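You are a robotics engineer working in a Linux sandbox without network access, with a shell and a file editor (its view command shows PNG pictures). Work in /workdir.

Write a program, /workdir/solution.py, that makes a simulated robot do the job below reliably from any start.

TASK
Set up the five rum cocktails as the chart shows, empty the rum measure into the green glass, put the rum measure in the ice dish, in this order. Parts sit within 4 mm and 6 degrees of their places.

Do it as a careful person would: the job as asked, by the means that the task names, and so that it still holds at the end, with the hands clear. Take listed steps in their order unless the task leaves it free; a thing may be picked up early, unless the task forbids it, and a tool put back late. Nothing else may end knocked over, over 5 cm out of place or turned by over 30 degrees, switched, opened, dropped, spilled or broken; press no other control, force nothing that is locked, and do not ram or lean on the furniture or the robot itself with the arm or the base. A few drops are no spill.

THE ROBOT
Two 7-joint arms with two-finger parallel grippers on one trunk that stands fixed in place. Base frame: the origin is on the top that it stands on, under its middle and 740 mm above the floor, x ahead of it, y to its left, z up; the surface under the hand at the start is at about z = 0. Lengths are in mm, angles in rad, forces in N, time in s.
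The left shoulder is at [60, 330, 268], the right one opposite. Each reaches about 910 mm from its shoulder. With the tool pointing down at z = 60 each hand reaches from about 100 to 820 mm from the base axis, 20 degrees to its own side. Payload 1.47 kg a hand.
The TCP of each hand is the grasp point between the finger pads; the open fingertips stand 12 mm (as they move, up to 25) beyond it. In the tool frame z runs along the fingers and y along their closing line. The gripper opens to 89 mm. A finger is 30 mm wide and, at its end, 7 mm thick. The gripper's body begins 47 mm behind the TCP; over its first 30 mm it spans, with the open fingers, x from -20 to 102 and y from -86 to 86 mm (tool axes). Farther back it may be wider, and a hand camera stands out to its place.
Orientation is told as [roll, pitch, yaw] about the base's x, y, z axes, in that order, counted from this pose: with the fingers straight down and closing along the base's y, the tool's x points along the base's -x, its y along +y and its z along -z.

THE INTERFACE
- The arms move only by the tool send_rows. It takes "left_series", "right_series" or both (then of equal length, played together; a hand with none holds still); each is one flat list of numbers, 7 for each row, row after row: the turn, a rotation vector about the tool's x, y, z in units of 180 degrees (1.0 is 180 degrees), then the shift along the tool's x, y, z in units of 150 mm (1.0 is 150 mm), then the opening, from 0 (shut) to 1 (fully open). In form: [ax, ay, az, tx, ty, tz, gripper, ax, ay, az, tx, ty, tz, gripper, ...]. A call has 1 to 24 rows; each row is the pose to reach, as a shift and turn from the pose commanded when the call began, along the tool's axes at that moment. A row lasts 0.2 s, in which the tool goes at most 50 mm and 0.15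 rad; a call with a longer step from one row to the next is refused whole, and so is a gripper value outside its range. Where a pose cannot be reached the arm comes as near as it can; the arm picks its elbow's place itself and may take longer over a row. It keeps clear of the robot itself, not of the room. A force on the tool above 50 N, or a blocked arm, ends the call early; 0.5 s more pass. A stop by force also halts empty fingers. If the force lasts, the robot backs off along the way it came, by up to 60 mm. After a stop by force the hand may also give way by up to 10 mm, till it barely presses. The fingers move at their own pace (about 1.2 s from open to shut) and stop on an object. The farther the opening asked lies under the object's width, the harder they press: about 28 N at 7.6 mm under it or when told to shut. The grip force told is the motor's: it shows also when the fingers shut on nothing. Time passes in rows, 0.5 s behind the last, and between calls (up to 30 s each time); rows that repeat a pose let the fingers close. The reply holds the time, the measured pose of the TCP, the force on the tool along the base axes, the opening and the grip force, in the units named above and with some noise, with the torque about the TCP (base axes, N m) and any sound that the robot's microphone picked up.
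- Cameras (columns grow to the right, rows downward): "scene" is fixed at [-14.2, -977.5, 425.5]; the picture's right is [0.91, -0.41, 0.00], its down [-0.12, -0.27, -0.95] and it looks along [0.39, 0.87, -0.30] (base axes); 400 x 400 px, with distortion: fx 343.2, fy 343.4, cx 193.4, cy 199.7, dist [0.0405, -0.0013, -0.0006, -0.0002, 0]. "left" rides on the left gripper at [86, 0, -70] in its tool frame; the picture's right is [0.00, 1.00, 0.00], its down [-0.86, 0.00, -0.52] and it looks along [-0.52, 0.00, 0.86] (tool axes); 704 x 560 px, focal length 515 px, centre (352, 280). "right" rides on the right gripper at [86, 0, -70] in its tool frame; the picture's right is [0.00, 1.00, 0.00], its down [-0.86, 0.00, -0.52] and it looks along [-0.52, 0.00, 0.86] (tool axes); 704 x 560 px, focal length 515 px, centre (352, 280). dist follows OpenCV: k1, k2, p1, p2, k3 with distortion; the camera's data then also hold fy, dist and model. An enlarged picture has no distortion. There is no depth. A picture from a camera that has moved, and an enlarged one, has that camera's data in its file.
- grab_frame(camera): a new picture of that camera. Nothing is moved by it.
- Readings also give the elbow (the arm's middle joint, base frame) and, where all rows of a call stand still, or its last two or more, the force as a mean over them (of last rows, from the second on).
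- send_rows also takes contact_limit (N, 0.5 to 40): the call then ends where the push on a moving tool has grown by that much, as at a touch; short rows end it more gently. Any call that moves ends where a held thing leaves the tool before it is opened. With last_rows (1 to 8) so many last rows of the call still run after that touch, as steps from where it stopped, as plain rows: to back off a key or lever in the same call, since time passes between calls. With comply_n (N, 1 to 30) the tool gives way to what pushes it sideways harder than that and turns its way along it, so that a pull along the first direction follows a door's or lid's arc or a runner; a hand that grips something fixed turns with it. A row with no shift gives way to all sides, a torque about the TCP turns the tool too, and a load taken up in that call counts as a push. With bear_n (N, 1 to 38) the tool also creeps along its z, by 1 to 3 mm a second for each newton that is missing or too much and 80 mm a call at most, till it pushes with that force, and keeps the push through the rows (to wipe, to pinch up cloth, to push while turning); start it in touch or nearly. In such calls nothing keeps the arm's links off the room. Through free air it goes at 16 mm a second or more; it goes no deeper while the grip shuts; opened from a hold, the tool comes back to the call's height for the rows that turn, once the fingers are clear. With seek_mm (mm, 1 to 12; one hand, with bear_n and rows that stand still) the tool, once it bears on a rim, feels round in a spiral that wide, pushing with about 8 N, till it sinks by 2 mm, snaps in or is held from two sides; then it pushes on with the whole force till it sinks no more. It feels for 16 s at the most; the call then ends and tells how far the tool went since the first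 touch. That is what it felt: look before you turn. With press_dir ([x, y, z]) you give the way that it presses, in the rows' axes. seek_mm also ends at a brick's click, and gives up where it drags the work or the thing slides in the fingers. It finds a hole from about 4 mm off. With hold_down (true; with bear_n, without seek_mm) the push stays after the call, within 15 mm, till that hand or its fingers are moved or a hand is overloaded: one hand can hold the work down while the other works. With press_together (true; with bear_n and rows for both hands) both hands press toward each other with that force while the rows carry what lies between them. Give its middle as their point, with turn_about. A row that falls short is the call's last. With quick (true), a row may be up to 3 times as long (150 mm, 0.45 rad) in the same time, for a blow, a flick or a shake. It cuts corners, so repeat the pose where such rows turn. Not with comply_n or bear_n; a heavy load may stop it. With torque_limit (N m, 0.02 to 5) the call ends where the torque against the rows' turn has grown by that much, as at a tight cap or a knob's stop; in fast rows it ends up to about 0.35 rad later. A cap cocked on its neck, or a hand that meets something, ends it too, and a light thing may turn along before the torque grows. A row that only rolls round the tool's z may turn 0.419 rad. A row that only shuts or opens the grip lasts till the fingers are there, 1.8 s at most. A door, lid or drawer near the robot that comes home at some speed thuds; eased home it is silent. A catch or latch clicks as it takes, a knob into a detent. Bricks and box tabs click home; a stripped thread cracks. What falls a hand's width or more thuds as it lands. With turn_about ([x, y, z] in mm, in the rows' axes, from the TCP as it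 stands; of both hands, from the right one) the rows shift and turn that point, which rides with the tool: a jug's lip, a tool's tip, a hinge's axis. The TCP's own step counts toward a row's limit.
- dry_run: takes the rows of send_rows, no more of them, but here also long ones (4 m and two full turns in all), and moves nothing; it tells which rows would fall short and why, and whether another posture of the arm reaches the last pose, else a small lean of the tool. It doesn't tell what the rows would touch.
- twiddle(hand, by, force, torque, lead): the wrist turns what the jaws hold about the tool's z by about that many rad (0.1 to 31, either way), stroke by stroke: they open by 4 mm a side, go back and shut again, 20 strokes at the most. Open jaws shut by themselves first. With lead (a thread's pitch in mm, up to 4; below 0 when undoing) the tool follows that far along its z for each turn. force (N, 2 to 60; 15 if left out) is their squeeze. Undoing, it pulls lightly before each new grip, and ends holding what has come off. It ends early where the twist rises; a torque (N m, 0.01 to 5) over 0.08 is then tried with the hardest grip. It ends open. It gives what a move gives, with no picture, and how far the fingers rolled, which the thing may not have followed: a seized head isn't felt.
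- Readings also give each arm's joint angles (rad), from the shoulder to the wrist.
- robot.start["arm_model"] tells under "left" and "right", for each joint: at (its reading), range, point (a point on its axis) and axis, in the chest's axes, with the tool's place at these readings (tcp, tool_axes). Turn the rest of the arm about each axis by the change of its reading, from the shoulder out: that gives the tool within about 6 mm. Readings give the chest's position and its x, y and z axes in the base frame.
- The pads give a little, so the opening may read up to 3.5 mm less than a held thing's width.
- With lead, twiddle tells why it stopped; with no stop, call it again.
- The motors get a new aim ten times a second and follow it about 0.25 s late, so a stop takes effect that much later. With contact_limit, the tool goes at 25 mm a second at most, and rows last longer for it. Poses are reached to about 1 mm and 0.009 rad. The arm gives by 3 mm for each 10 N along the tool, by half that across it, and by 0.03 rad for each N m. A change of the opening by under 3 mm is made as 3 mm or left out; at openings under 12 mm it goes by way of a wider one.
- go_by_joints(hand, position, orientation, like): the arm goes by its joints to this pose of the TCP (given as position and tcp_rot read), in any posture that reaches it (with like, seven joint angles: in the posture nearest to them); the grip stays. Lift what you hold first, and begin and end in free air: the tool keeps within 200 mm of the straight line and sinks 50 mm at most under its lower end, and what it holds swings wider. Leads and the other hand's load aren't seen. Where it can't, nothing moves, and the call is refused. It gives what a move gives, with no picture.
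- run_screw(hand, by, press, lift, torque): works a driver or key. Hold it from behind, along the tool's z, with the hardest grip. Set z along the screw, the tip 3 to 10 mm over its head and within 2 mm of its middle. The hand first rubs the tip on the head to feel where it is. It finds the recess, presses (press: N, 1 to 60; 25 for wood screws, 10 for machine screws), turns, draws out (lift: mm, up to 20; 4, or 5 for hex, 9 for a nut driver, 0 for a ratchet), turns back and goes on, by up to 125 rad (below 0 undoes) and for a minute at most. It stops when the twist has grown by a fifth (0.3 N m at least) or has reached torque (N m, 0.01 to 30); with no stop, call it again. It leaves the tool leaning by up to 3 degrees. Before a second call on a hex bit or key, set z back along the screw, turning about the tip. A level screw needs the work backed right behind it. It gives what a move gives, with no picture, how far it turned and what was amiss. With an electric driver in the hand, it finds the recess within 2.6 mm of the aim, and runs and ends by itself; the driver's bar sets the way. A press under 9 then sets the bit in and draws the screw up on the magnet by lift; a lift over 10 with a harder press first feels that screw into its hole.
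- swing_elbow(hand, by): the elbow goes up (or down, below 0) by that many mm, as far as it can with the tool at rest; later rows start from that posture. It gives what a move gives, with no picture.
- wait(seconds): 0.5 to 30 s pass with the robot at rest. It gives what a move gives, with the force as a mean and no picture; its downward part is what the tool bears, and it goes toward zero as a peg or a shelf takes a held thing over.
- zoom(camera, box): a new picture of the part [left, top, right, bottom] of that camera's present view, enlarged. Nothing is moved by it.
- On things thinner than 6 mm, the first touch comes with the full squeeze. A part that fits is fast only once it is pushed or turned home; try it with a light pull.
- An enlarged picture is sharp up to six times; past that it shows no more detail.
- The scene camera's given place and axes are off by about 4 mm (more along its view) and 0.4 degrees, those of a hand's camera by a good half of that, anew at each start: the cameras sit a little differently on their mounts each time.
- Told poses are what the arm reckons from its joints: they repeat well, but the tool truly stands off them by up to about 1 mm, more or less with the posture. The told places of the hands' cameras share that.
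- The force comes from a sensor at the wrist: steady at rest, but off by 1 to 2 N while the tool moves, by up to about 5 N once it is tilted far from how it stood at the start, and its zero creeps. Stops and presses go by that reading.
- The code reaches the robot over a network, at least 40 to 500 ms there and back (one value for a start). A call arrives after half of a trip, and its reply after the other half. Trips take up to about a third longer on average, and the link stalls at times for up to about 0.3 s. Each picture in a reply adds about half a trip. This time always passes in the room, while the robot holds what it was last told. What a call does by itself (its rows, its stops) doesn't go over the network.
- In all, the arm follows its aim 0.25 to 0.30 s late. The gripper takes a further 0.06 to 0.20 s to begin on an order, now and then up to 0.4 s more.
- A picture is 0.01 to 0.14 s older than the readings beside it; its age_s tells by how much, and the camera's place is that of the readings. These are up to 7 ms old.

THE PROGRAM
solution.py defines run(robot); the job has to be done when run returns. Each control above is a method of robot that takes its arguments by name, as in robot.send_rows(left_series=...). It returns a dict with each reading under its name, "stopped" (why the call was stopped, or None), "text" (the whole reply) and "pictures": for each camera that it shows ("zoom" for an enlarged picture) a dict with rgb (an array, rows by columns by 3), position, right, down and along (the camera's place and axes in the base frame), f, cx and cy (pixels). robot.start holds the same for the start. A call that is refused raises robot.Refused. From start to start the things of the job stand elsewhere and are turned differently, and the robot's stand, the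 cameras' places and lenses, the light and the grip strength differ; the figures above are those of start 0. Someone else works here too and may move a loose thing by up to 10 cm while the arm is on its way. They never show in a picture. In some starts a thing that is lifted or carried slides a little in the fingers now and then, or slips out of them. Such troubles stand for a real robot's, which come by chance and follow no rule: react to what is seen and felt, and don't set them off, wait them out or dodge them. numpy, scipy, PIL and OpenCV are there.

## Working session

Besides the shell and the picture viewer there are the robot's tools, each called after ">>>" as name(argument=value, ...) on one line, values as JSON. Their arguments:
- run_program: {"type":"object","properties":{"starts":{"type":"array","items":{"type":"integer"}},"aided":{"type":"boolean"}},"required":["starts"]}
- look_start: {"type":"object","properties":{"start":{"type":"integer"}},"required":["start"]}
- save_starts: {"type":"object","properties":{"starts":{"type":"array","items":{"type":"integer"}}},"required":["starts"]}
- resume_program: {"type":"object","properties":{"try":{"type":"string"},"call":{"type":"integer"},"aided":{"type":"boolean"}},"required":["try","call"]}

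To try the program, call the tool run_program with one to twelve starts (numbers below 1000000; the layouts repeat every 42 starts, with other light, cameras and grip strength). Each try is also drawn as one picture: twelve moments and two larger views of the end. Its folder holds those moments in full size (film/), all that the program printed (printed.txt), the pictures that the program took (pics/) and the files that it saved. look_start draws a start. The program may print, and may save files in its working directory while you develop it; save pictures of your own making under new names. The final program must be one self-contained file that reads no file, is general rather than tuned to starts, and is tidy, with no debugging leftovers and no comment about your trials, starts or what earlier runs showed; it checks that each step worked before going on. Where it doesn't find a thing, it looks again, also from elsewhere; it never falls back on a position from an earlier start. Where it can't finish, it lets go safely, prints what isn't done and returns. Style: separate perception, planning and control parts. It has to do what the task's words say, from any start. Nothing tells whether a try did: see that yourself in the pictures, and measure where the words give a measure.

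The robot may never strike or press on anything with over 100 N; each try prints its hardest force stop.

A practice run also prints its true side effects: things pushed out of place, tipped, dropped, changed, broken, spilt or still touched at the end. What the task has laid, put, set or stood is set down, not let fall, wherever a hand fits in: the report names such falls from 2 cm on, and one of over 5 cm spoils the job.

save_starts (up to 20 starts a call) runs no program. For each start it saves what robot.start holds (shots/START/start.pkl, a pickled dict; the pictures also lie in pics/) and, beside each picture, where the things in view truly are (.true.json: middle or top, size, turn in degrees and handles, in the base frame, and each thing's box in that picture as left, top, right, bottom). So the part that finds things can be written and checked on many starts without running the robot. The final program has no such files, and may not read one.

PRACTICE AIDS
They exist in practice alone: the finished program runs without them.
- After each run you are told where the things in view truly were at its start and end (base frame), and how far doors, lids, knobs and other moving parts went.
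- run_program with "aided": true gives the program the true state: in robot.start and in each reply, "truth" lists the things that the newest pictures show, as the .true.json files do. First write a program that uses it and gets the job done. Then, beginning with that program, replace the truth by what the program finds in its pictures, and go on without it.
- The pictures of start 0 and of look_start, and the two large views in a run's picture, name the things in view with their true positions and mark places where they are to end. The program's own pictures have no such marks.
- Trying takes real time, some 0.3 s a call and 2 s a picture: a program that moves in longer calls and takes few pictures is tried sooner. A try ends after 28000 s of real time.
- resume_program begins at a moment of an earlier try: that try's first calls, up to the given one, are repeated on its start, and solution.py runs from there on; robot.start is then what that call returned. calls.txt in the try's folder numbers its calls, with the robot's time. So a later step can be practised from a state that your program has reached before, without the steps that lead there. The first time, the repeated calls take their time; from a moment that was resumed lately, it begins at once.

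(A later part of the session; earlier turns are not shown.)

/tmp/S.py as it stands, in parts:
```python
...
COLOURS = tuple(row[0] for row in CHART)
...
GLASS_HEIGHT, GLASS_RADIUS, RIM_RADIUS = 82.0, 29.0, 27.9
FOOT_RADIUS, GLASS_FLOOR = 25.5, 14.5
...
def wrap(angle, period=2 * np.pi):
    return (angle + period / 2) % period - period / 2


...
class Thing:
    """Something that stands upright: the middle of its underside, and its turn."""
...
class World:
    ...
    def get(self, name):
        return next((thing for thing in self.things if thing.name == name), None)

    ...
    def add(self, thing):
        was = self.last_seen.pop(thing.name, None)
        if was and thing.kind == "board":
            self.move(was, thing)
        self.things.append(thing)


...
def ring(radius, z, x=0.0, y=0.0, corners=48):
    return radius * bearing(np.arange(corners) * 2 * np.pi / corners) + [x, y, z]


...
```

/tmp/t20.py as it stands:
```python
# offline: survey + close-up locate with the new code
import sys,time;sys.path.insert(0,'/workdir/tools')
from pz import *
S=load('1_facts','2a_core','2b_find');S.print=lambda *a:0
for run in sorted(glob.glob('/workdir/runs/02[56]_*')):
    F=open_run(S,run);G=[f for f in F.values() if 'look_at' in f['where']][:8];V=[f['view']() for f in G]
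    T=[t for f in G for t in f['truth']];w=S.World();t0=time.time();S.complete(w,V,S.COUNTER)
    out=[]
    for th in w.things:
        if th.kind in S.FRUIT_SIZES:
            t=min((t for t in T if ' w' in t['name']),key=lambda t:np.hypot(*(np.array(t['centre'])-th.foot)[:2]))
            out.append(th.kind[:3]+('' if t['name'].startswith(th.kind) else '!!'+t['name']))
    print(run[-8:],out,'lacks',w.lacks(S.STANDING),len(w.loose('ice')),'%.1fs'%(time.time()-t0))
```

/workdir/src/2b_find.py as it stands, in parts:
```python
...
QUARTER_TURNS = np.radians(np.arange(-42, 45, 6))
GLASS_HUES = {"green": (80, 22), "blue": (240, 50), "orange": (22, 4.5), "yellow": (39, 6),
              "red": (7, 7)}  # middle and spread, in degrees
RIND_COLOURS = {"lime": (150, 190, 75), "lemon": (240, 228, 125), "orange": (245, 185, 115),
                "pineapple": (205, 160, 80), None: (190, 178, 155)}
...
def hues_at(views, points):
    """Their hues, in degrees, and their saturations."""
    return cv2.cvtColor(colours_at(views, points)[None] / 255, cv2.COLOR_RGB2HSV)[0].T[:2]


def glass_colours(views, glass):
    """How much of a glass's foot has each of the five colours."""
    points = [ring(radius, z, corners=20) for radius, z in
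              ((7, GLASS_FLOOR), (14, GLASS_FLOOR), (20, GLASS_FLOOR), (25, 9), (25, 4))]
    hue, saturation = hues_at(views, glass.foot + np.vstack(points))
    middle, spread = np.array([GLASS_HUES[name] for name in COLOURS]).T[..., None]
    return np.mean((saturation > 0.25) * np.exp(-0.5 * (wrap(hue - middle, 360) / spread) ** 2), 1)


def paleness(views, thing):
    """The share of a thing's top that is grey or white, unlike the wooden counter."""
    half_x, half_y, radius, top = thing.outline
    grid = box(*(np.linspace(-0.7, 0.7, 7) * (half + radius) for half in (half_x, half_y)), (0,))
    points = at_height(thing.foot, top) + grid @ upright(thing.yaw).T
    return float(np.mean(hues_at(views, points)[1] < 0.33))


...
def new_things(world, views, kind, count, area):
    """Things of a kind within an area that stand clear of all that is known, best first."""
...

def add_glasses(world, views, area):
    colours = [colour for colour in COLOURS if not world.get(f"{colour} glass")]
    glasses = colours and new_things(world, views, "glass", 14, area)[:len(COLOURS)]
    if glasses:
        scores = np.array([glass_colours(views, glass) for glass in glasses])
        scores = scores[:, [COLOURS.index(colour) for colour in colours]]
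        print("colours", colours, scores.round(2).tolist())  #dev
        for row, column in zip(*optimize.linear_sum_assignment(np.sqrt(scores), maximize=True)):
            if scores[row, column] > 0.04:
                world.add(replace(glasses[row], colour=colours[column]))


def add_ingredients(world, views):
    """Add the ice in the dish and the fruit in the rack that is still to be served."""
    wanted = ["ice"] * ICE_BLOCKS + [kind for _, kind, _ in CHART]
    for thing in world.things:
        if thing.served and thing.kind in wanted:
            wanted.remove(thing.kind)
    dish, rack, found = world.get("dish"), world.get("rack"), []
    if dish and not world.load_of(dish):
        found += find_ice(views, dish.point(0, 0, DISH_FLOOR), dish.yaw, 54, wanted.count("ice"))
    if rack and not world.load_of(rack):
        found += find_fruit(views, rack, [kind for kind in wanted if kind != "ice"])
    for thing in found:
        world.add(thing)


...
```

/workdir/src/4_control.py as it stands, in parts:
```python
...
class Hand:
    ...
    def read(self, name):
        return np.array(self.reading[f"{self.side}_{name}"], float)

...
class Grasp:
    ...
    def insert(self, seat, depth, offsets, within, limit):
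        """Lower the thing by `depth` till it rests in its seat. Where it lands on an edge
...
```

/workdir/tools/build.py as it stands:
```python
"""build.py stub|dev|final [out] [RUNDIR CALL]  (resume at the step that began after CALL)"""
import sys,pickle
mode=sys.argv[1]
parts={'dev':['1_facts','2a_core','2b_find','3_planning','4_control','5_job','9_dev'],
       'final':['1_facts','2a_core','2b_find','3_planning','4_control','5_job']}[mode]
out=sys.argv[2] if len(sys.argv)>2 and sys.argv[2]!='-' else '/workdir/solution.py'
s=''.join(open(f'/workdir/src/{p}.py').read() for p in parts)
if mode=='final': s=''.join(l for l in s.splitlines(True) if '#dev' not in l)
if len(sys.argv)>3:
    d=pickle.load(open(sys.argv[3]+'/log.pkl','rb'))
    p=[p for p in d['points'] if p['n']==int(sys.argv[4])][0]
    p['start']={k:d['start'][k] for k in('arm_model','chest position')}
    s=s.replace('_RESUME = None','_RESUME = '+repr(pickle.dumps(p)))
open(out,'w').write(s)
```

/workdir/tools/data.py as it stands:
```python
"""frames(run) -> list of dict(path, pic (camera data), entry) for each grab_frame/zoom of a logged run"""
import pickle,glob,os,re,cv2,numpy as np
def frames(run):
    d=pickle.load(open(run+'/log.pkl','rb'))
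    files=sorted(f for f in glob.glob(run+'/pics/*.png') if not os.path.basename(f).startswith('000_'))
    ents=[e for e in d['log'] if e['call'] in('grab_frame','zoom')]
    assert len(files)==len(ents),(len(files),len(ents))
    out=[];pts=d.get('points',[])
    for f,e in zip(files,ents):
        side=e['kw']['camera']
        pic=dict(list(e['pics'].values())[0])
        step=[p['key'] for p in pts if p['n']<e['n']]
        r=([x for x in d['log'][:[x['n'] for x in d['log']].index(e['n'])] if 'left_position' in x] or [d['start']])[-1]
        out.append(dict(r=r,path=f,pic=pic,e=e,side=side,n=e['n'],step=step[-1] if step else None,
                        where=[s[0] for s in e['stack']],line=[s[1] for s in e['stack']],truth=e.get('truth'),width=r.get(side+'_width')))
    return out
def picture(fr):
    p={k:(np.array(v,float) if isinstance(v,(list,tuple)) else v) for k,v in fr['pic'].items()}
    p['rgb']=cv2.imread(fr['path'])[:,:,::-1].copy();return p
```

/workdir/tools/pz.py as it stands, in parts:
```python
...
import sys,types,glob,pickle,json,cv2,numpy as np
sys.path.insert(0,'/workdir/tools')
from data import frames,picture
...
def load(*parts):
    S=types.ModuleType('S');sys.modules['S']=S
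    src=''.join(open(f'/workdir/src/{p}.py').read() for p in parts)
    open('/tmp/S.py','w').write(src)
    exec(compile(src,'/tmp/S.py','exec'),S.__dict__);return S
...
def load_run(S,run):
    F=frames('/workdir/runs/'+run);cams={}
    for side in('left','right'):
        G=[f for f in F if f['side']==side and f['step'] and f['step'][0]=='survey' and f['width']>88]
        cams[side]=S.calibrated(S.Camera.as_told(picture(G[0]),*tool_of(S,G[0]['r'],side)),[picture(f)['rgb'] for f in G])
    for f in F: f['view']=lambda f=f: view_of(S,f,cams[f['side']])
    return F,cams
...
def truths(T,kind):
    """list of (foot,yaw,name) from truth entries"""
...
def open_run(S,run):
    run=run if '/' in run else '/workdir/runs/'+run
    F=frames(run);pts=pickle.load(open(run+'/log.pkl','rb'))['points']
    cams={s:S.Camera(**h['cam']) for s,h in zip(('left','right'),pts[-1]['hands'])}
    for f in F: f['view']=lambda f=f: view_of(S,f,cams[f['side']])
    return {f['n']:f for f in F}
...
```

```bash
cd /workdir; python3 - <<'E'
f='src/2b_find.py'
s=open(f).read()
i=s.index('GLASS_HUES = ');j=s.index('RIND_COLOURS')
s=s[:i]+'''GLASS_HUES = {"green": (92, 16), "blue": (235, 30), "orange": (23, 4.5), "yellow": (46, 8),
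              "red": (6, 6)}  # middle and spread, in degrees
'''+s[j:]
i=s.index('def glass_colours(');j=s.index('def paleness(')
s=s[:i]+'''def colour_votes(view, glass):
    """How many spots of a glass's floor show each of the five colours. Spots that glare washes
    out have no vote, and those seen through the wall, which adds the counter's hue, a small one."""
    spots = glass.foot + np.vstack([ring(radius, GLASS_FLOOR, corners=radius) for radius in (7, 14, 19)])
    at_rim = spots + (view.eye - spots) * (GLASS_HEIGHT - GLASS_FLOOR) / (view.eye - spots)[:, 2:]
    direct = np.linalg.norm((at_rim - glass.foot)[:, :2], axis=1) < RIM_RADIUS - 3
    middle, spread = np.array([GLASS_HUES[name] for name in COLOURS]).T[..., None]
    votes = np.zeros(len(COLOURS))
    for chosen, weight in ((direct, 1.0), (~direct, 0.15)):
        if chosen.any():
            hue, saturation = hues_at([view], spots[chosen])
            likeness = np.exp(-0.5 * (wrap(hue - middle, 360) / spread) ** 2)
            votes += weight * (likeness / (likeness.sum(0) + 0.05)) @ (saturation > 0.2)
    return votes


'''+s[j:]
open(f,'w').write(s)
E
cat > /tmp/t21.py <<'E'
import sys,time;sys.path.insert(0,'/workdir/tools')
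from pz import *
S=load('1_facts','2a_core','2b_find');S.print=lambda *a:0
for run in sorted(glob.glob('/workdir/runs/02[4-9]_*'))+glob.glob('/workdir/runs/020_*'):
    try:
        F=open_run(S,run);L=list(F.values());G=[f for f in L if 'look_at' in f['where']][:8];assert G
    except Exception:
        L,_=load_run(S,run.split('/')[-1]);G=[f for f in L if f['step'] and f['step'][0]=='survey'][:8]
    V=[f['view']() for f in G];T=[t for f in G for t in f['truth']]
    sv={}
    for foot,_,n in truths(T,'glass'):
        sc=sum(S.colour_votes(v,S.Thing('glass',foot)) for v in V);k=S.COLOURS.index(n.split()[0]);o=sc.copy();o[k]=0;sv[k]=f'{S.COLOURS[k][:3]} {sc[k]:3.0f}/{o.max():2.0f}{S.COLOURS[o.argmax()][0]}'
    print(run[-7:],' | '.join(sv[k] for k in sorted(sv)))
E
python3 /tmp/t21.py
```

```text
start17 gre  41/ 7y | blu  46/ 1r | ora  48/ 1y | yel  51/ 1g | red  15/ 2o
start26 gre  28/ 5y | blu  13/ 2r | ora  34/ 1y | yel  42/ 1g | red  17/ 3o
_start5 gre  16/ 4y | blu  42/ 3r | ora  19/ 1r | yel  22/ 1o | red  21/ 6o
_start8 gre  56/ 5y | blu  48/ 2r | ora  65/ 2r | yel  19/ 0g | red  65/ 2o
_start6 gre  38/ 4y | blu  23/ 2r | ora  57/ 1y | yel  52/ 1g | red  25/11o
_start9 gre  50/ 2y | blu  62/ 1r | ora  15/ 1r | yel  40/ 1o | red  27/ 2o
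_start1 gre  23/ 1y | blu   0/ 0g | ora  52/ 2r | yel  18/ 0g | red   4/ 1o
start10 gre   4/ 1y | blu  27/ 1r | ora  74/ 2y | yel  67/ 1g | red  72/ 1o
start11 gre  13/ 2y | blu  20/ 1r | ora  16/ 1r | yel  60/ 1g | red  13/ 0o
start12 gre  19/ 6y | blu  19/ 1r | ora   7/ 1y | yel  55/ 1g | red  28/ 3o
start13 gre  65/ 4y | blu  56/ 1r | ora  50/13y | yel  34/11g | red  76/ 2o
start29 gre  21/ 2y | blu   9/ 1r | ora  23/ 1r | yel  53/ 2g | red  18/ 1o
_start3 gre  50/ 5y | blu   9/ 1r | ora   7/ 1r | yel  34/ 1o | red  40/ 3o
start33 gre  59/ 5y | blu  48/ 1r | ora  37/ 2r | yel  54/ 1g | red  77/ 3o
_start4 gre  22/ 3y | blu  53/ 2r | ora  22/16y | yel  22/ 6g | red  46/ 2o
_start7 gre  42/ 7y | blu  12/ 1r | ora  40/ 1r | yel  32/ 0g | red  37/ 2o
_start2 gre  38/ 6y | blu  22/ 1r | ora  38/ 2r | yel  53/ 1g | red  48/ 2o
_start0 gre   5/ 1y | blu  13/ 0r | ora   2/ 0y | yel  38/ 1g | red  71/ 3o
```

```bash
cd /workdir; python3 - <<'E'
f='src/2b_find.py'
s=open(f).read()
i=s.index('def add_glasses(');j=s.index('def add_ingredients(')
s=s[:i]+'''def add_glasses(world, views, area):
    """Glasses are told apart by their colours; one that shows none may be the only one left."""
    colours = [colour for colour in COLOURS if not world.get(f"{colour} glass")]
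    glasses = colours and new_things(world, views, "glass", 14, area)[:len(COLOURS)]
    if not glasses:
        return
    all_votes = np.array([sum(colour_votes(view, glass) for view in views) for glass in glasses])
    votes = all_votes[:, [COLOURS.index(colour) for colour in colours]]
    print("colours", colours, votes.round().astype(int).tolist())  #dev
    rows, columns = optimize.linear_sum_assignment(np.sqrt(votes), maximize=True)
    sure = votes[rows, columns] >= 3
    one_left = len(glasses) == len(colours) == sure.sum() + 1
    for row, column, shown in zip(rows, columns, sure):
        if shown or (one_left and all_votes[row].sum() < 10):
            world.add(replace(glasses[row], colour=colours[column]))


'''+s[j:]
s=s.replace('''    spots = glass.foot + np.vstack([ring(radius, GLASS_FLOOR, corners=radius) for radius in (7, 14, 19)])
''','''    spots = glass.foot + np.vstack([ring(r, GLASS_FLOOR, corners=r) for r in (7, 14, 19)])
''')
open(f,'w').write(s)
E
sed -i 's/for run in sorted(glob.glob(.\/workdir\/runs\/02\[56\]_\*.)):/for run in ["\/workdir\/runs\/026_start1"]:/' /tmp/t20.py; python3 /tmp/t20.py; python3 tools/build.py dev; python3 -c "import solution"
```

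```text
6_start1 ['ora', 'lem', 'lim', 'pin', 'lim'] lacks [] 3 17.7s
```

>>> run_program(starts=[3,4,6,7,9,12,13,29,33,14,15,16], aided=true)

```text
start 3: the program ran to its end; ended at 338 s after 229 calls; force stops 0; side effects: none; picture: runs/027_start3/film.png
truly, at the start (base frame, mm): tasting board middle [216.0, 35.0, 11.0], turned -75.0 degrees; green glass middle [401.0, -151.0, 41.0], turned -71.0 degrees; ice block middle [325.0, 400.0, 20.0], turned 26.0 degrees; lime wheel middle [289.0, -316.0, 27.0], turned -85.0 degrees; blue glass middle [462.0, 299.0, 41.0], turned -180.0 degrees; ice block middle [374.0, 434.0, 20.0], turned 33.0 degrees; lime wheel middle [221.0, -321.0, 27.0], turned -85.0 degrees; orange glass middle [468.0, 10.0, 41.0], turned 158.0 degrees; ice block middle [291.0, 449.0, 20.0], turned 40.0 degrees; orange wheel middle [357.0, -310.0, 33.0], turned -85.0 degrees; yellow glass middle [484.0, -246.0, 41.0], turned -119.0 degrees; pineapple wedge middle [255.0, -319.0, 27.0], turned -85.0 degrees; red glass middle [417.0, 168.0, 41.0], turned -77.0 degrees; lemon wheel middle [323.0, -313.0, 30.0], turned -85.0 degrees; rum measure middle [501.0, 411.0, 28.0], turned 79.0 degrees; dish top [332.0, 441.0, 4.0], turned 35.0 degrees
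truly, at the end (base frame, mm): tasting board middle [216.0, 35.0, 11.0], turned -75.0 degrees; green glass middle [182.0, 217.0, 54.0], turned -116.0 degrees; ice block middle [325.0, 400.0, 20.0], turned 26.0 degrees; lime wheel middle [289.0, -316.0, 27.0], turned -85.0 degrees; blue glass middle [204.0, 127.0, 54.0], turned 121.0 degrees; ice block middle [374.0, 434.0, 20.0], turned 33.0 degrees; lime wheel middle [221.0, -321.0, 27.0], turned -85.0 degrees; orange glass middle [467.0, 12.0, 41.0], turned 162.0 degrees; ice block middle [291.0, 449.0, 20.0], turned 40.0 degrees; orange wheel middle [357.0, -310.0, 33.0], turned -85.0 degrees; yellow glass middle [484.0, -246.0, 41.0], turned -119.0 degrees; pineapple wedge middle [255.0, -319.0, 27.0], turned -85.0 degrees; red glass middle [417.0, 168.0, 41.0], turned -77.0 degrees; lemon wheel middle [323.0, -313.0, 30.0], turned -85.0 degrees; rum measure middle [501.0, 411.0, 28.0], turned 79.0 degrees; dish top [332.0, 441.0, 4.0], turned 35.0 degrees
[175] Trouble: the orange glass does not go into its place.
[190] Trouble: the orange glass is not where it was.
[199] Trouble: the orange glass is not where it was.
[229] Not done: put the orange glass on the board; put the yellow glass on the board; put the red glass on the board; put ice into the green glass; put ice into the blue glass; put ice into the orange

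start 4: the program ran to its end; ended at 684 s after 482 calls; force stops 0; side effects: none; picture: runs/027_start4/film.png
truly, at the start (base frame, mm): tasting board middle [286.0, -82.0, 11.0], turned -92.0 degrees; green glass middle [512.0, -148.0, 41.0], turned 100.0 degrees; ice block middle [402.0, 241.0, 20.0], turned -17.0 degrees; lime wheel middle [310.0, -424.0, 27.0], turned -89.0 degrees; blue glass middle [248.0, 301.0, 41.0], turned 179.0 degrees; ice block middle [461.0, 233.0, 20.0], turned -10.0 degrees; lime wheel middle [242.0, -425.0, 27.0], turned -89.0 degrees; orange glass middle [417.0, -128.0, 41.0], turned -141.0 degrees; ice block middle [410.0, 300.0, 20.0], turned -3.0 degrees; orange wheel middle [378.0, -423.0, 33.0], turned -89.0 degrees; yellow glass middle [425.0, -216.0, 41.0], turned -175.0 degrees; pineapple wedge middle [276.0, -425.0, 27.0], turned -89.0 degrees; red glass middle [430.0, 87.0, 41.0], turned 64.0 degrees; lemon wheel middle [344.0, -424.0, 30.0], turned -89.0 degrees; rum measure middle [430.0, 418.0, 28.0], turned 163.0 degrees; dish top [435.0, 267.0, 4.0], turned -8.0 degrees
truly, at the end (base frame, mm): tasting board middle [286.0, -82.0, 11.0], turned -92.0 degrees; green glass middle [303.0, 103.0, 54.0], turned 25.0 degrees; lime wheel middle [317.0, 80.0, 92.0], turned 118.0 degrees; blue glass middle [301.0, 10.0, 54.0], turned -166.0 degrees; lime wheel middle [313.0, -14.0, 92.0], turned 118.0 degrees; orange glass middle [298.0, -83.0, 54.0], turned -157.0 degrees; ice block middle [301.0, 10.0, 43.0], turned -67.0 degrees; yellow glass middle [296.0, -175.0, 54.0], turned -175.0 degrees; red glass middle [294.0, -267.0, 54.0], turned 19.0 degrees; lemon wheel middle [308.0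, -290.0, 92.0], turned -62.0 degrees; rum measure middle [438.0, 268.0, 32.0], turned 133.0 degrees; dish top [435.0, 267.0, 4.0], turned -8.0 degrees
[482] All done.

start 6: the program ran to its end; ended at 657 s after 477 calls; force stops 0; side effects: none; picture: runs/027_start6/film.png
truly, at the start (base frame, mm): tasting board middle [255.0, 321.0, 11.0], turned -95.0 degrees; green glass middle [395.0, 164.0, 41.0], turned 12.0 degrees; ice block middle [138.0, 725.0, 20.0], turned -140.0 degrees; lime wheel middle [249.0, -38.0, 27.0], turned -83.0 degrees; blue glass middle [404.0, 541.0, 41.0], turned 132.0 degrees; ice block middle [99.0, 679.0, 20.0], turned -133.0 degrees; orange glass middle [386.0, 298.0, 41.0], turned -13.0 degrees; ice block middle [183.0, 686.0, 20.0], turned -126.0 degrees; orange wheel middle [317.0, -30.0, 33.0], turned -83.0 degrees; yellow glass middle [417.0, 11.0, 41.0], turned -2.0 degrees; red glass middle [440.0, 416.0, 41.0], turned -132.0 degrees; lemon wheel middle [283.0, -34.0, 30.0], turned -83.0 degrees; rum measure middle [491.0, 558.0, 28.0], turned 71.0 degrees; dish top [141.0, 683.0, 4.0], turned -131.0 degrees; garnish rack middle [249.0, -38.0, 9.0], turned -83.0 degrees
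truly, at the end (base frame, mm): tasting board middle [255.0, 321.0, 11.0], turned -95.0 degrees; green glass middle [282.0, 504.0, 54.0], turned 87.0 degrees; lime wheel middle [294.0, 479.0, 92.0], turned 115.0 degrees; blue glass middle [276.0, 412.0, 54.0], turned 132.0 degrees; orange glass middle [267.0, 321.0, 54.0], turned 17.0 degrees; yellow glass middle [259.0, 231.0, 54.0], turned 30.0 degrees; pineapple wedge middle [271.0, 206.0, 93.0], turned -65.0 degrees; red glass middle [253.0, 137.0, 54.0], turned 168.0 degrees; lemon wheel middle [265.0, 113.0, 92.0], turned -65.0 degrees; rum measure middle [141.0, 680.0, 32.0], turned 88.0 degrees; dish top [141.0, 683.0, 4.0], turned -131.0 degrees; ice dish middle [141.0, 683.0, 7.0], turned -131.0 degrees; brass sieve middle [215.0, -968.0, 12.0], turned -90.0 degrees
[222] Trouble: the fingers do not get hold of the ice.
[477] All done.

start 7: the program ran to its end; ended at 718 s after 491 calls; force stops 0; side effects: none; picture: runs/027_start7/film.png
truly, at the start (base frame, mm): tasting board middle [301.0, -80.0, 11.0], turned -90.0 degrees; green glass middle [426.0, -289.0, 41.0], turned -66.0 degrees; ice block middle [340.0, 257.0, 20.0], turned 78.0 degrees; lime wheel middle [222.0, -440.0, 27.0], turned -65.0 degrees; blue glass middle [495.0, 101.0, 41.0], turned 95.0 degrees; ice block middle [343.0, 316.0, 20.0], turned 85.0 degrees; orange glass middle [455.0, -137.0, 41.0], turned -106.0 degrees; ice block middle [280.0, 260.0, 20.0], turned 92.0 degrees; orange wheel middle [284.0, -411.0, 33.0], turned -65.0 degrees; yellow glass middle [142.0, -199.0, 41.0], turned 121.0 degrees; red glass middle [481.0, -22.0, 41.0], turned -139.0 degrees; lemon wheel middle [253.0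, -426.0, 30.0], turned -65.0 degrees; rum measure middle [517.0, 224.0, 28.0], turned 97.0 degrees; dish top [311.0, 288.0, 4.0], turned 87.0 degrees; recipe chart middle [662.0, 134.0, 133.0], turned -90.0 degrees
truly, at the end (base frame, mm): tasting board middle [301.0, -80.0, 11.0], turned -90.0 degrees; green glass middle [312.0, 104.0, 54.0], turned -55.0 degrees; lime wheel middle [326.0, 81.0, 92.0], turned 120.0 degrees; blue glass middle [313.0, 11.0, 54.0], turned 110.0 degrees; ice block middle [314.0, -80.0, 43.0], turned 51.0 degrees; lime wheel middle [327.0, -12.0, 92.0], turned 120.0 degrees; orange glass middle [312.0, -80.0, 54.0], turned -121.0 degrees; orange wheel middle [326.0, -103.0, 92.0], turned 120.0 degrees; yellow glass middle [313.0, -171.0, 54.0], turned 32.0 degrees; pineapple wedge middle [326.0, -195.0, 93.0], turned -60.0 degrees; red glass middle [313.0, -263.0, 54.0], turned -154.0 degrees; lemon wheel middle [327.0, -287.0, 92.0], turned -60.0 degrees; rum measure middle [313.0, 289.0, 32.0], turned -116.0 degrees; dish top [311.0, 288.0, 4.0], turned 87.0 degrees; garnish rack middle [222.0, -440.0, 9.0], turned -65.0 degrees
[38] Trouble: the green glass is not where it was.
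[491] All done.

start 9: the program ran to its end; ended at 745 s after 480 calls; force stops 0; side effects: none; picture: runs/027_start9/film.png
truly, at the start (base frame, mm): tasting board middle [261.0, 171.0, 11.0], turned -80.0 degrees; green glass middle [437.0, -28.0, 41.0], turned 177.0 degrees; ice block middle [151.0, 543.0, 20.0], turned -35.0 degrees; lime wheel middle [279.0, -249.0, 27.0], turned -74.0 degrees; blue glass middle [404.0, 122.0, 41.0], turned 89.0 degrees; ice block middle [205.0, 516.0, 20.0], turned -28.0 degrees; lime wheel middle [213.0, -267.0, 27.0], turned -74.0 degrees; orange glass middle [490.0, 120.0, 41.0], turned 91.0 degrees; ice block middle [177.0, 597.0, 20.0], turned -21.0 degrees; orange wheel middle [344.0, -231.0, 33.0], turned -74.0 degrees; yellow glass middle [466.0, -181.0, 41.0], turned -40.0 degrees; pineapple wedge middle [246.0, -258.0, 27.0], turned -74.0 degrees; red glass middle [448.0, 228.0, 41.0], turned 79.0 degrees; lemon wheel middle [311.0, -240.0, 30.0], turned -74.0 degrees; rum measure middle [421.0, 388.0, 28.0], turned -2.0 degrees; dish top [191.0, 556.0, 4.0], turned -26.0 degrees
truly, at the end (base frame, mm): tasting board middle [261.0, 171.0, 11.0], turned -80.0 degrees; green glass middle [241.0, 353.0, 54.0], turned 12.0 degrees; ice block middle [257.0, 262.0, 43.0], turned -142.0 degrees; lime wheel middle [259.0, 332.0, 92.0], turned 131.0 degrees; blue glass middle [256.0, 263.0, 54.0], turned 119.0 degrees; ice block middle [275.0, 173.0, 43.0], turned -120.0 degrees; lime wheel middle [274.0, 242.0, 92.0], turned -50.0 degrees; orange glass middle [273.0, 173.0, 54.0], turned 16.0 degrees; orange wheel middle [291.0, 152.0, 92.0], turned -50.0 degrees; yellow glass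 middle [290.0, 83.0, 54.0], turned -115.0 degrees; pineapple wedge middle [308.0, 63.0, 93.0], turned -50.0 degrees; red glass middle [306.0, -8.0, 54.0], turned 153.0 degrees; lemon wheel middle [324.0, -29.0, 92.0], turned -50.0 degrees; rum measure middle [193.0, 556.0, 32.0], turned 47.0 degrees; dish top [191.0, 556.0, 4.0], turned -26.0 degrees; ice dish middle [191.0, 556.0, 7.0], turned -26.0 degrees
[156] Trouble: the red glass is not where it was.
[480] All done.

start 12: the program ran to its end; ended at 542 s after 358 calls; force stops 0; side effects: none; picture: runs/027_start12/film.png
truly, at the start (base frame, mm): tasting board middle [273.0, -80.0, 11.0], turned -88.0 degrees; green glass middle [407.0, -181.0, 41.0], turned 66.0 degrees; ice block middle [303.0, 382.0, 20.0], turned -151.0 degrees; lime wheel middle [232.0, -456.0, 27.0], turned -64.0 degrees; blue glass middle [418.0, 160.0, 41.0], turned 163.0 degrees; ice block middle [256.0, 345.0, 20.0], turned -144.0 degrees; orange glass middle [437.0, -82.0, 41.0], turned -1.0 degrees; ice block middle [340.0, 335.0, 20.0], turned -137.0 degrees; orange wheel middle [293.0, -427.0, 33.0], turned -64.0 degrees; yellow glass middle [412.0, -440.0, 41.0], turned 5.0 degrees; red glass middle [430.0, 14.0, 41.0], turned 63.0 degrees; lemon wheel middle [263.0, -442.0, 30.0], turned -64.0 degrees; rum measure middle [467.0, 250.0, 28.0], turned 33.0 degrees; dish top [298.0, 340.0, 4.0], turned -142.0 degrees; leaflet middle [643.0, -291.0, 133.0], turned -84.0 degrees; recipe chart middle [659.0, 216.0, 133.0], turned -89.0 degrees
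truly, at the end (base frame, mm): tasting board middle [273.0, -80.0, 11.0], turned -88.0 degrees; green glass middle [280.0, 105.0, 54.0], turned 96.0 degrees; ice block middle [282.0, 14.0, 43.0], turned 117.0 degrees; lime wheel middle [232.0, -456.0, 27.0], turned -64.0 degrees; blue glass middle [283.0, 13.0, 54.0], turned 162.0 degrees; ice block middle [256.0, 345.0, 20.0], turned -144.0 degrees; lime wheel middle [171.0, -486.0, 27.0], turned -64.0 degrees; orange glass middle [285.0, -80.0, 54.0], turned 14.0 degrees; ice block middle [280.0, 105.0, 43.0], turned 92.0 degrees; orange wheel middle [293.0, -427.0, 33.0], turned -64.0 degrees; yellow glass middle [287.0, -171.0, 54.0], turned 50.0 degrees; pineapple wedge middle [201.0, -471.0, 27.0], turned -64.0 degrees; red glass middle [290.0, -264.0, 54.0], turned 33.0 degrees; lemon wheel middle [263.0, -442.0, 30.0], turned -64.0 degrees; rum measure middle [467.0, 250.0, 28.0], turned 33.0 degrees; dish top [298.0, 340.0, 4.0], turned -142.0 degrees
[246] Trouble: the ice is not where it was.
[267] Trouble: the ice is not where it was.
[288] Trouble: the ice is not where it was.
[358] Not done: put ice into the orange glass; put the lime on the green glass; put the lime on the blue glass; put the orange on the orange glass; put the pineapple on the yellow glass; put the lemon

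start 13: the program ran to its end; ended at 759 s after 466 calls; force stops 0; side effects: none; picture: runs/027_start13/film.png
truly, at the start (base frame, mm): tasting board middle [212.0, -21.0, 11.0], turned 99.0 degrees; green glass middle [392.0, -127.0, 41.0], turned -98.0 degrees; ice block middle [364.0, 393.0, 20.0], turned -15.0 degrees; lime wheel middle [400.0, -344.0, 27.0], turned -98.0 degrees; blue glass middle [365.0, 194.0, 41.0], turned -70.0 degrees; ice block middle [423.0, 387.0, 20.0], turned -8.0 degrees; lime wheel middle [332.0, -334.0, 27.0], turned -98.0 degrees; orange glass middle [419.0, -24.0, 41.0], turned -1.0 degrees; ice block middle [370.0, 453.0, 20.0], turned -1.0 degrees; orange wheel middle [467.0, -353.0, 33.0], turned -98.0 degrees; yellow glass middle [415.0, -221.0, 41.0], turned 174.0 degrees; pineapple wedge middle [366.0, -339.0, 27.0], turned -98.0 degrees; red glass middle [357.0, 101.0, 41.0], turned 89.0 degrees; lemon wheel middle [433.0, -348.0, 30.0], turned -98.0 degrees; rum measure middle [230.0, 374.0, 28.0], turned 58.0 degrees; dish top [397.0, 420.0, 4.0], turned -6.0 degrees
truly, at the end (base frame, mm): tasting board middle [212.0, -21.0, 11.0], turned 99.0 degrees; green glass middle [230.0, -205.0, 54.0], turned -113.0 degrees; ice block middle [199.0, -24.0, 43.0], turned -27.0 degrees; lime wheel middle [197.0, -93.0, 92.0], turned -51.0 degrees; blue glass middle [215.0, -114.0, 54.0], turned -116.0 degrees; ice block middle [213.0, -115.0, 43.0], turned -56.0 degrees; lime wheel middle [213.0, -185.0, 92.0], turned -51.0 degrees; orange glass middle [200.0, -24.0, 54.0], turned -30.0 degrees; ice block middle [231.0, -206.0, 43.0], turned -81.0 degrees; orange wheel middle [183.0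, -3.0, 92.0], turned -51.0 degrees; yellow glass middle [186.0, 68.0, 54.0], turned 174.0 degrees; pineapple wedge middle [169.0, 89.0, 93.0], turned -51.0 degrees; red glass middle [172.0, 158.0, 54.0], turned 104.0 degrees; lemon wheel middle [154.0, 179.0, 92.0], turned 129.0 degrees; rum measure middle [397.0, 420.0, 32.0], turned 28.0 degrees; dish top [397.0, 420.0, 4.0], turned -6.0 degrees
[466] All done.

start 29: the program ran to its end; ended at 1128 s after 681 calls; force stops 0; side effects: none; picture: runs/027_start29/film.png
truly, at the start (base frame, mm): tasting board middle [325.0, 235.0, 11.0], turned -86.0 degrees; ice block middle [371.0, 613.0, 20.0], turned -179.0 degrees; lime wheel middle [348.0, -68.0, 27.0], turned -87.0 degrees; blue glass middle [456.0, 409.0, 41.0], turned 84.0 degrees; ice block middle [312.0, 603.0, 20.0], turned -172.0 degrees; lime wheel middle [280.0, -72.0, 27.0], turned -87.0 degrees; orange glass middle [479.0, 221.0, 41.0], turned 24.0 degrees; ice block middle [381.0, 554.0, 20.0], turned -165.0 degrees; orange wheel middle [416.0, -65.0, 33.0], turned -87.0 degrees; pineapple wedge middle [314.0, -70.0, 27.0], turned -87.0 degrees; red glass middle [484.0, 322.0, 41.0], turned 162.0 degrees; lemon wheel middle [382.0, -67.0, 30.0], turned -87.0 degrees; rum measure middle [129.0, 579.0, 28.0], turned -148.0 degrees; dish top [347.0, 579.0, 4.0], turned -170.0 degrees; ice dish middle [347.0, 579.0, 7.0], turned -170.0 degrees; garnish rack middle [348.0, -68.0, 9.0], turned -87.0 degrees
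truly, at the end (base frame, mm): tasting board middle [325.0, 235.0, 11.0], turned -86.0 degrees; green glass middle [324.0, 420.0, 54.0], turned -60.0 degrees; blue glass middle [330.0, 328.0, 54.0], turned 28.0 degrees; lime wheel middle [346.0, 305.0, 92.0], turned -56.0 degrees; orange glass middle [336.0, 236.0, 54.0], turned 69.0 degrees; orange wheel middle [352.0, 213.0, 92.0], turned -56.0 degrees; yellow glass middle [343.0, 145.0, 54.0], turned -84.0 degrees; pineapple wedge middle [315.0, -70.0, 27.0], turned -87.0 degrees; red glass middle [349.0, 52.0, 54.0], turned -108.0 degrees; lemon wheel middle [382.0, -67.0, 30.0], turned -87.0 degrees; rum measure middle [129.0, 579.0, 28.0], turned -148.0 degrees; ice dish middle [347.0, 579.0, 7.0], turned -170.0 degrees
[396] Trouble: the pineapple does not go into its place.
[441] Trouble: the pineapple does not go into its place.
[493] Trouble: the pineapple does not go into its place.
[681] Not done: put the pineapple on the yellow glass; put the lemon on the red glass; pour the rum and put the measure into the dish

start 33: the program ran to its end; ended at 687 s after 482 calls; force stops 0; side effects: none; picture: runs/027_start33/film.png
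truly, at the start (base frame, mm): tasting board middle [219.0, -199.0, 11.0], turned -90.0 degrees; green glass middle [373.0, -215.0, 41.0], turned 41.0 degrees; ice block middle [210.0, 140.0, 20.0], turned 54.0 degrees; lime wheel middle [398.0, -442.0, 27.0], turned -130.0 degrees; blue glass middle [445.0, -6.0, 41.0], turned 177.0 degrees; ice block middle [237.0, 193.0, 20.0], turned 61.0 degrees; lime wheel middle [346.0, -399.0, 27.0], turned -130.0 degrees; orange glass middle [474.0, -98.0, 41.0], turned -47.0 degrees; ice block middle [156.0, 167.0, 20.0], turned 68.0 degrees; orange wheel middle [450.0, -485.0, 33.0], turned -130.0 degrees; yellow glass middle [369.0, -614.0, 41.0], turned -2.0 degrees; pineapple wedge middle [372.0, -420.0, 27.0], turned -130.0 degrees; red glass middle [341.0, -110.0, 41.0], turned -113.0 degrees; lemon wheel middle [424.0, -464.0, 30.0], turned -130.0 degrees; rum measure middle [506.0, 116.0, 28.0], turned 43.0 degrees; dish top [197.0, 180.0, 4.0], turned 63.0 degrees
truly, at the end (base frame, mm): tasting board middle [219.0, -199.0, 11.0], turned -90.0 degrees; green glass middle [230.0, -15.0, 54.0], turned 86.0 degrees; ice block middle [230.0, -106.0, 43.0], turned 20.0 degrees; lime wheel middle [245.0, -39.0, 92.0], turned -60.0 degrees; blue glass middle [230.0, -106.0, 54.0], turned 148.0 degrees; lime wheel middle [244.0, -130.0, 92.0], turned -60.0 degrees; orange glass middle [232.0, -199.0, 54.0], turned -77.0 degrees; ice block middle [232.0, -197.0, 43.0], turned 140.0 degrees; orange wheel middle [245.0, -222.0, 92.0], turned -60.0 degrees; yellow glass middle [231.0, -291.0, 54.0], turned 73.0 degrees; pineapple wedge middle [245.0, -315.0, 93.0], turned 120.0 degrees; red glass middle [232.0,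 -383.0, 54.0], turned -174.0 degrees; lemon wheel middle [246.0, -407.0, 92.0], turned 120.0 degrees; rum measure middle [198.0, 180.0, 32.0], turned -139.0 degrees; dish top [197.0, 180.0, 4.0], turned 63.0 degrees
[442] STOP stopped in row 18 (right hand): the held thing left the tool; the commanded pose is now the measured one
[442] Trouble: stopped in row 18 (right hand): the held thing left the tool; the commanded pose is now the measured one.
[482] All done.

start 14: the program ran to its end; ended at 845 s after 534 calls; force stops 0; side effects: none; picture: runs/027_start14/film.png
truly, at the start (base frame, mm): tasting board middle [221.0, -42.0, 11.0], turned -86.0 degrees; green glass middle [435.0, -195.0, 41.0], turned 107.0 degrees; ice block middle [221.0, 383.0, 20.0], turned -108.0 degrees; lime wheel middle [250.0, -385.0, 27.0], turned -68.0 degrees; blue glass middle [351.0, 169.0, 41.0], turned 77.0 degrees; ice block middle [211.0, 324.0, 20.0], turned -101.0 degrees; orange glass middle [449.0, 42.0, 41.0], turned 159.0 degrees; ice block middle [280.0, 373.0, 20.0], turned -94.0 degrees; orange wheel middle [313.0, -360.0, 33.0], turned -68.0 degrees; yellow glass middle [427.0, -290.0, 41.0], turned 85.0 degrees; pineapple wedge middle [218.0, -398.0, 27.0], turned -68.0 degrees; red glass middle [431.0, -60.0, 41.0], turned -156.0 degrees; lemon wheel middle [282.0, -372.0, 30.0], turned -68.0 degrees; rum measure middle [418.0, 414.0, 28.0], turned -85.0 degrees; dish top [246.0, 349.0, 4.0], turned -99.0 degrees; leaflet middle [608.0, -261.0, 133.0], turned -89.0 degrees
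truly, at the end (base frame, mm): tasting board middle [221.0, -42.0, 11.0], turned -86.0 degrees; green glass middle [220.0, 143.0, 54.0], turned 155.0 degrees; ice block middle [225.0, 50.0, 43.0], turned 119.0 degrees; lime wheel middle [235.0, 120.0, 92.0], turned 124.0 degrees; blue glass middle [226.0, 51.0, 54.0], turned 78.0 degrees; ice block middle [233.0, -42.0, 43.0], turned -46.0 degrees; lime wheel middle [241.0, 29.0, 92.0], turned 124.0 degrees; orange glass middle [233.0, -41.0, 54.0], turned 147.0 degrees; orange wheel middle [249.0, -63.0, 92.0], turned 124.0 degrees; yellow glass middle [239.0, -132.0, 54.0], turned 130.0 degrees; pineapple wedge middle [255.0, -154.0, 93.0], turned 124.0 degrees; red glass middle [246.0, -224.0, 54.0], turned 174.0 degrees; lemon wheel middle [262.0, -247.0, 92.0], turned -56.0 degrees; rum measure middle [247.0, 348.0, 32.0], turned 30.0 degrees; dish top [246.0, 349.0, 4.0], turned -99.0 degrees
[120] Trouble: the right arm fell short.
[123] Trouble: the right arm fell short.
[138] Trouble: the orange glass is not where it was.
[534] All done.

start 15: the program ran to its end; ended at 891 s after 515 calls; force stops 0; side effects: none; picture: runs/027_start15/film.png
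truly, at the start (base frame, mm): tasting board middle [202.0, -13.0, 11.0], turned 73.0 degrees; green glass middle [458.0, -124.0, 41.0], turned 67.0 degrees; ice block middle [242.0, 312.0, 20.0], turned 52.0 degrees; lime wheel middle [345.0, -323.0, 27.0], turned -84.0 degrees; blue glass middle [415.0, 469.0, 41.0], turned -70.0 degrees; ice block middle [271.0, 365.0, 20.0], turned 59.0 degrees; lime wheel middle [278.0, -330.0, 27.0], turned -84.0 degrees; orange glass middle [496.0, 8.0, 41.0], turned 25.0 degrees; ice block middle [189.0, 341.0, 20.0], turned 66.0 degrees; orange wheel middle [413.0, -316.0, 33.0], turned -84.0 degrees; yellow glass middle [510.0, -221.0, 41.0], turned 8.0 degrees; pineapple wedge middle [312.0, -326.0, 27.0], turned -84.0 degrees; red glass middle [431.0, 147.0, 41.0], turned -164.0 degrees; lemon wheel middle [379.0, -320.0, 30.0], turned -84.0 degrees; rum measure middle [368.0, 275.0, 28.0], turned 161.0 degrees; dish top [230.0, 353.0, 4.0], turned 61.0 degrees
truly, at the end (base frame, mm): tasting board middle [202.0, -13.0, 11.0], turned 73.0 degrees; green glass middle [136.0, -186.0, 54.0], turned 142.0 degrees; ice block middle [242.0, 312.0, 20.0], turned 52.0 degrees; lime wheel middle [345.0, -323.0, 27.0], turned -84.0 degrees; blue glass middle [163.0, -97.0, 54.0], turned 178.0 degrees; ice block middle [271.0, 365.0, 20.0], turned 59.0 degrees; lime wheel middle [278.0, -330.0, 27.0], turned -84.0 degrees; orange glass middle [345.0, -115.0, 28.0], turned 156.0 degrees; ice block middle [189.0, 341.0, 20.0], turned 66.0 degrees; orange wheel middle [413.0, -316.0, 33.0], turned -84.0 degrees; yellow glass middle [510.0, -221.0, 41.0], turned 8.0 degrees; pineapple wedge middle [312.0, -326.0, 27.0], turned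 -84.0 degrees; red glass middle [431.0, 147.0, 41.0], turned -164.0 degrees; lemon wheel middle [379.0, -320.0, 30.0], turned -84.0 degrees; rum measure middle [368.0, 275.0, 28.0], turned 161.0 degrees; dish top [230.0, 353.0, 4.0], turned 61.0 degrees
[67] Trouble: the blue glass is not where it was.
[119] STOP stopped in row 7 (left hand): the held thing left the tool; the commanded pose is now the measured one
[119] Trouble: stopped in row 7 (left hand): the held thing left the tool; the commanded pose is now the measured one.
[515] Not done: put the orange glass on the board; put the yellow glass on the board; put the red glass on the board; put ice into the green glass; put ice into the blue glass; put ice into the orange

start 16: the program ran to its end; ended at 785 s after 521 calls; force stops 0; side effects: none; picture: runs/027_start16/film.png
truly, at the start (base frame, mm): tasting board middle [226.0, -50.0, 11.0], turned -76.0 degrees; green glass middle [410.0, -158.0, 41.0], turned 85.0 degrees; ice block middle [271.0, 310.0, 20.0], turned 75.0 degrees; lime wheel middle [209.0, -468.0, 27.0], turned -67.0 degrees; blue glass middle [426.0, 117.0, 41.0], turned -34.0 degrees; ice block middle [277.0, 370.0, 20.0], turned 82.0 degrees; lime wheel middle [146.0, -494.0, 27.0], turned -67.0 degrees; orange glass middle [411.0, -68.0, 41.0], turned -2.0 degrees; ice block middle [211.0, 317.0, 20.0], turned 89.0 degrees; orange wheel middle [272.0, -442.0, 33.0], turned -67.0 degrees; yellow glass middle [417.0, -359.0, 41.0], turned -141.0 degrees; pineapple wedge middle [177.0, -481.0, 27.0], turned -67.0 degrees; red glass middle [413.0, 23.0, 41.0], turned -164.0 degrees; lemon wheel middle [240.0, -455.0, 30.0], turned -67.0 degrees;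 rum measure middle [367.0, 363.0, 28.0], turned 38.0 degrees; dish top [244.0, 343.0, 4.0], turned 84.0 degrees
truly, at the end (base frame, mm): tasting board middle [226.0, -50.0, 11.0], turned -76.0 degrees; green glass middle [192.0, 131.0, 54.0], turned 131.0 degrees; lime wheel middle [211.0, 112.0, 92.0], turned 134.0 degrees; blue glass middle [214.0, 41.0, 54.0], turned -66.0 degrees; ice block middle [215.0, 42.0, 43.0], turned -52.0 degrees; lime wheel middle [233.0, 21.0, 92.0], turned 134.0 degrees; orange glass middle [237.0, -48.0, 54.0], turned -16.0 degrees; ice block middle [237.0, -49.0, 43.0], turned 158.0 degrees; orange wheel middle [256.0, -66.0, 92.0], turned 134.0 degrees; yellow glass middle [260.0, -136.0, 54.0], turned -97.0 degrees; pineapple wedge middle [279.0, -155.0, 93.0], turned -46.0 degrees; red glass middle [282.0, -226.0, 54.0], turned 167.0 degrees; lemon wheel middle [302.0, -247.0, 92.0], turned -46.0 degrees; rum measure middle [245.0, 343.0, 32.0], turned 55.0 degrees; dish top [244.0, 343.0, 4.0], turned 84.0 degrees; garnish rack middle [209.0, -468.0, 9.0], turned -67.0 degrees
[83] Trouble: the right arm fell short.
[84] Trouble: the right arm fell short.
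[99] Trouble: the blue glass is not where it was.
[521] All done.
```

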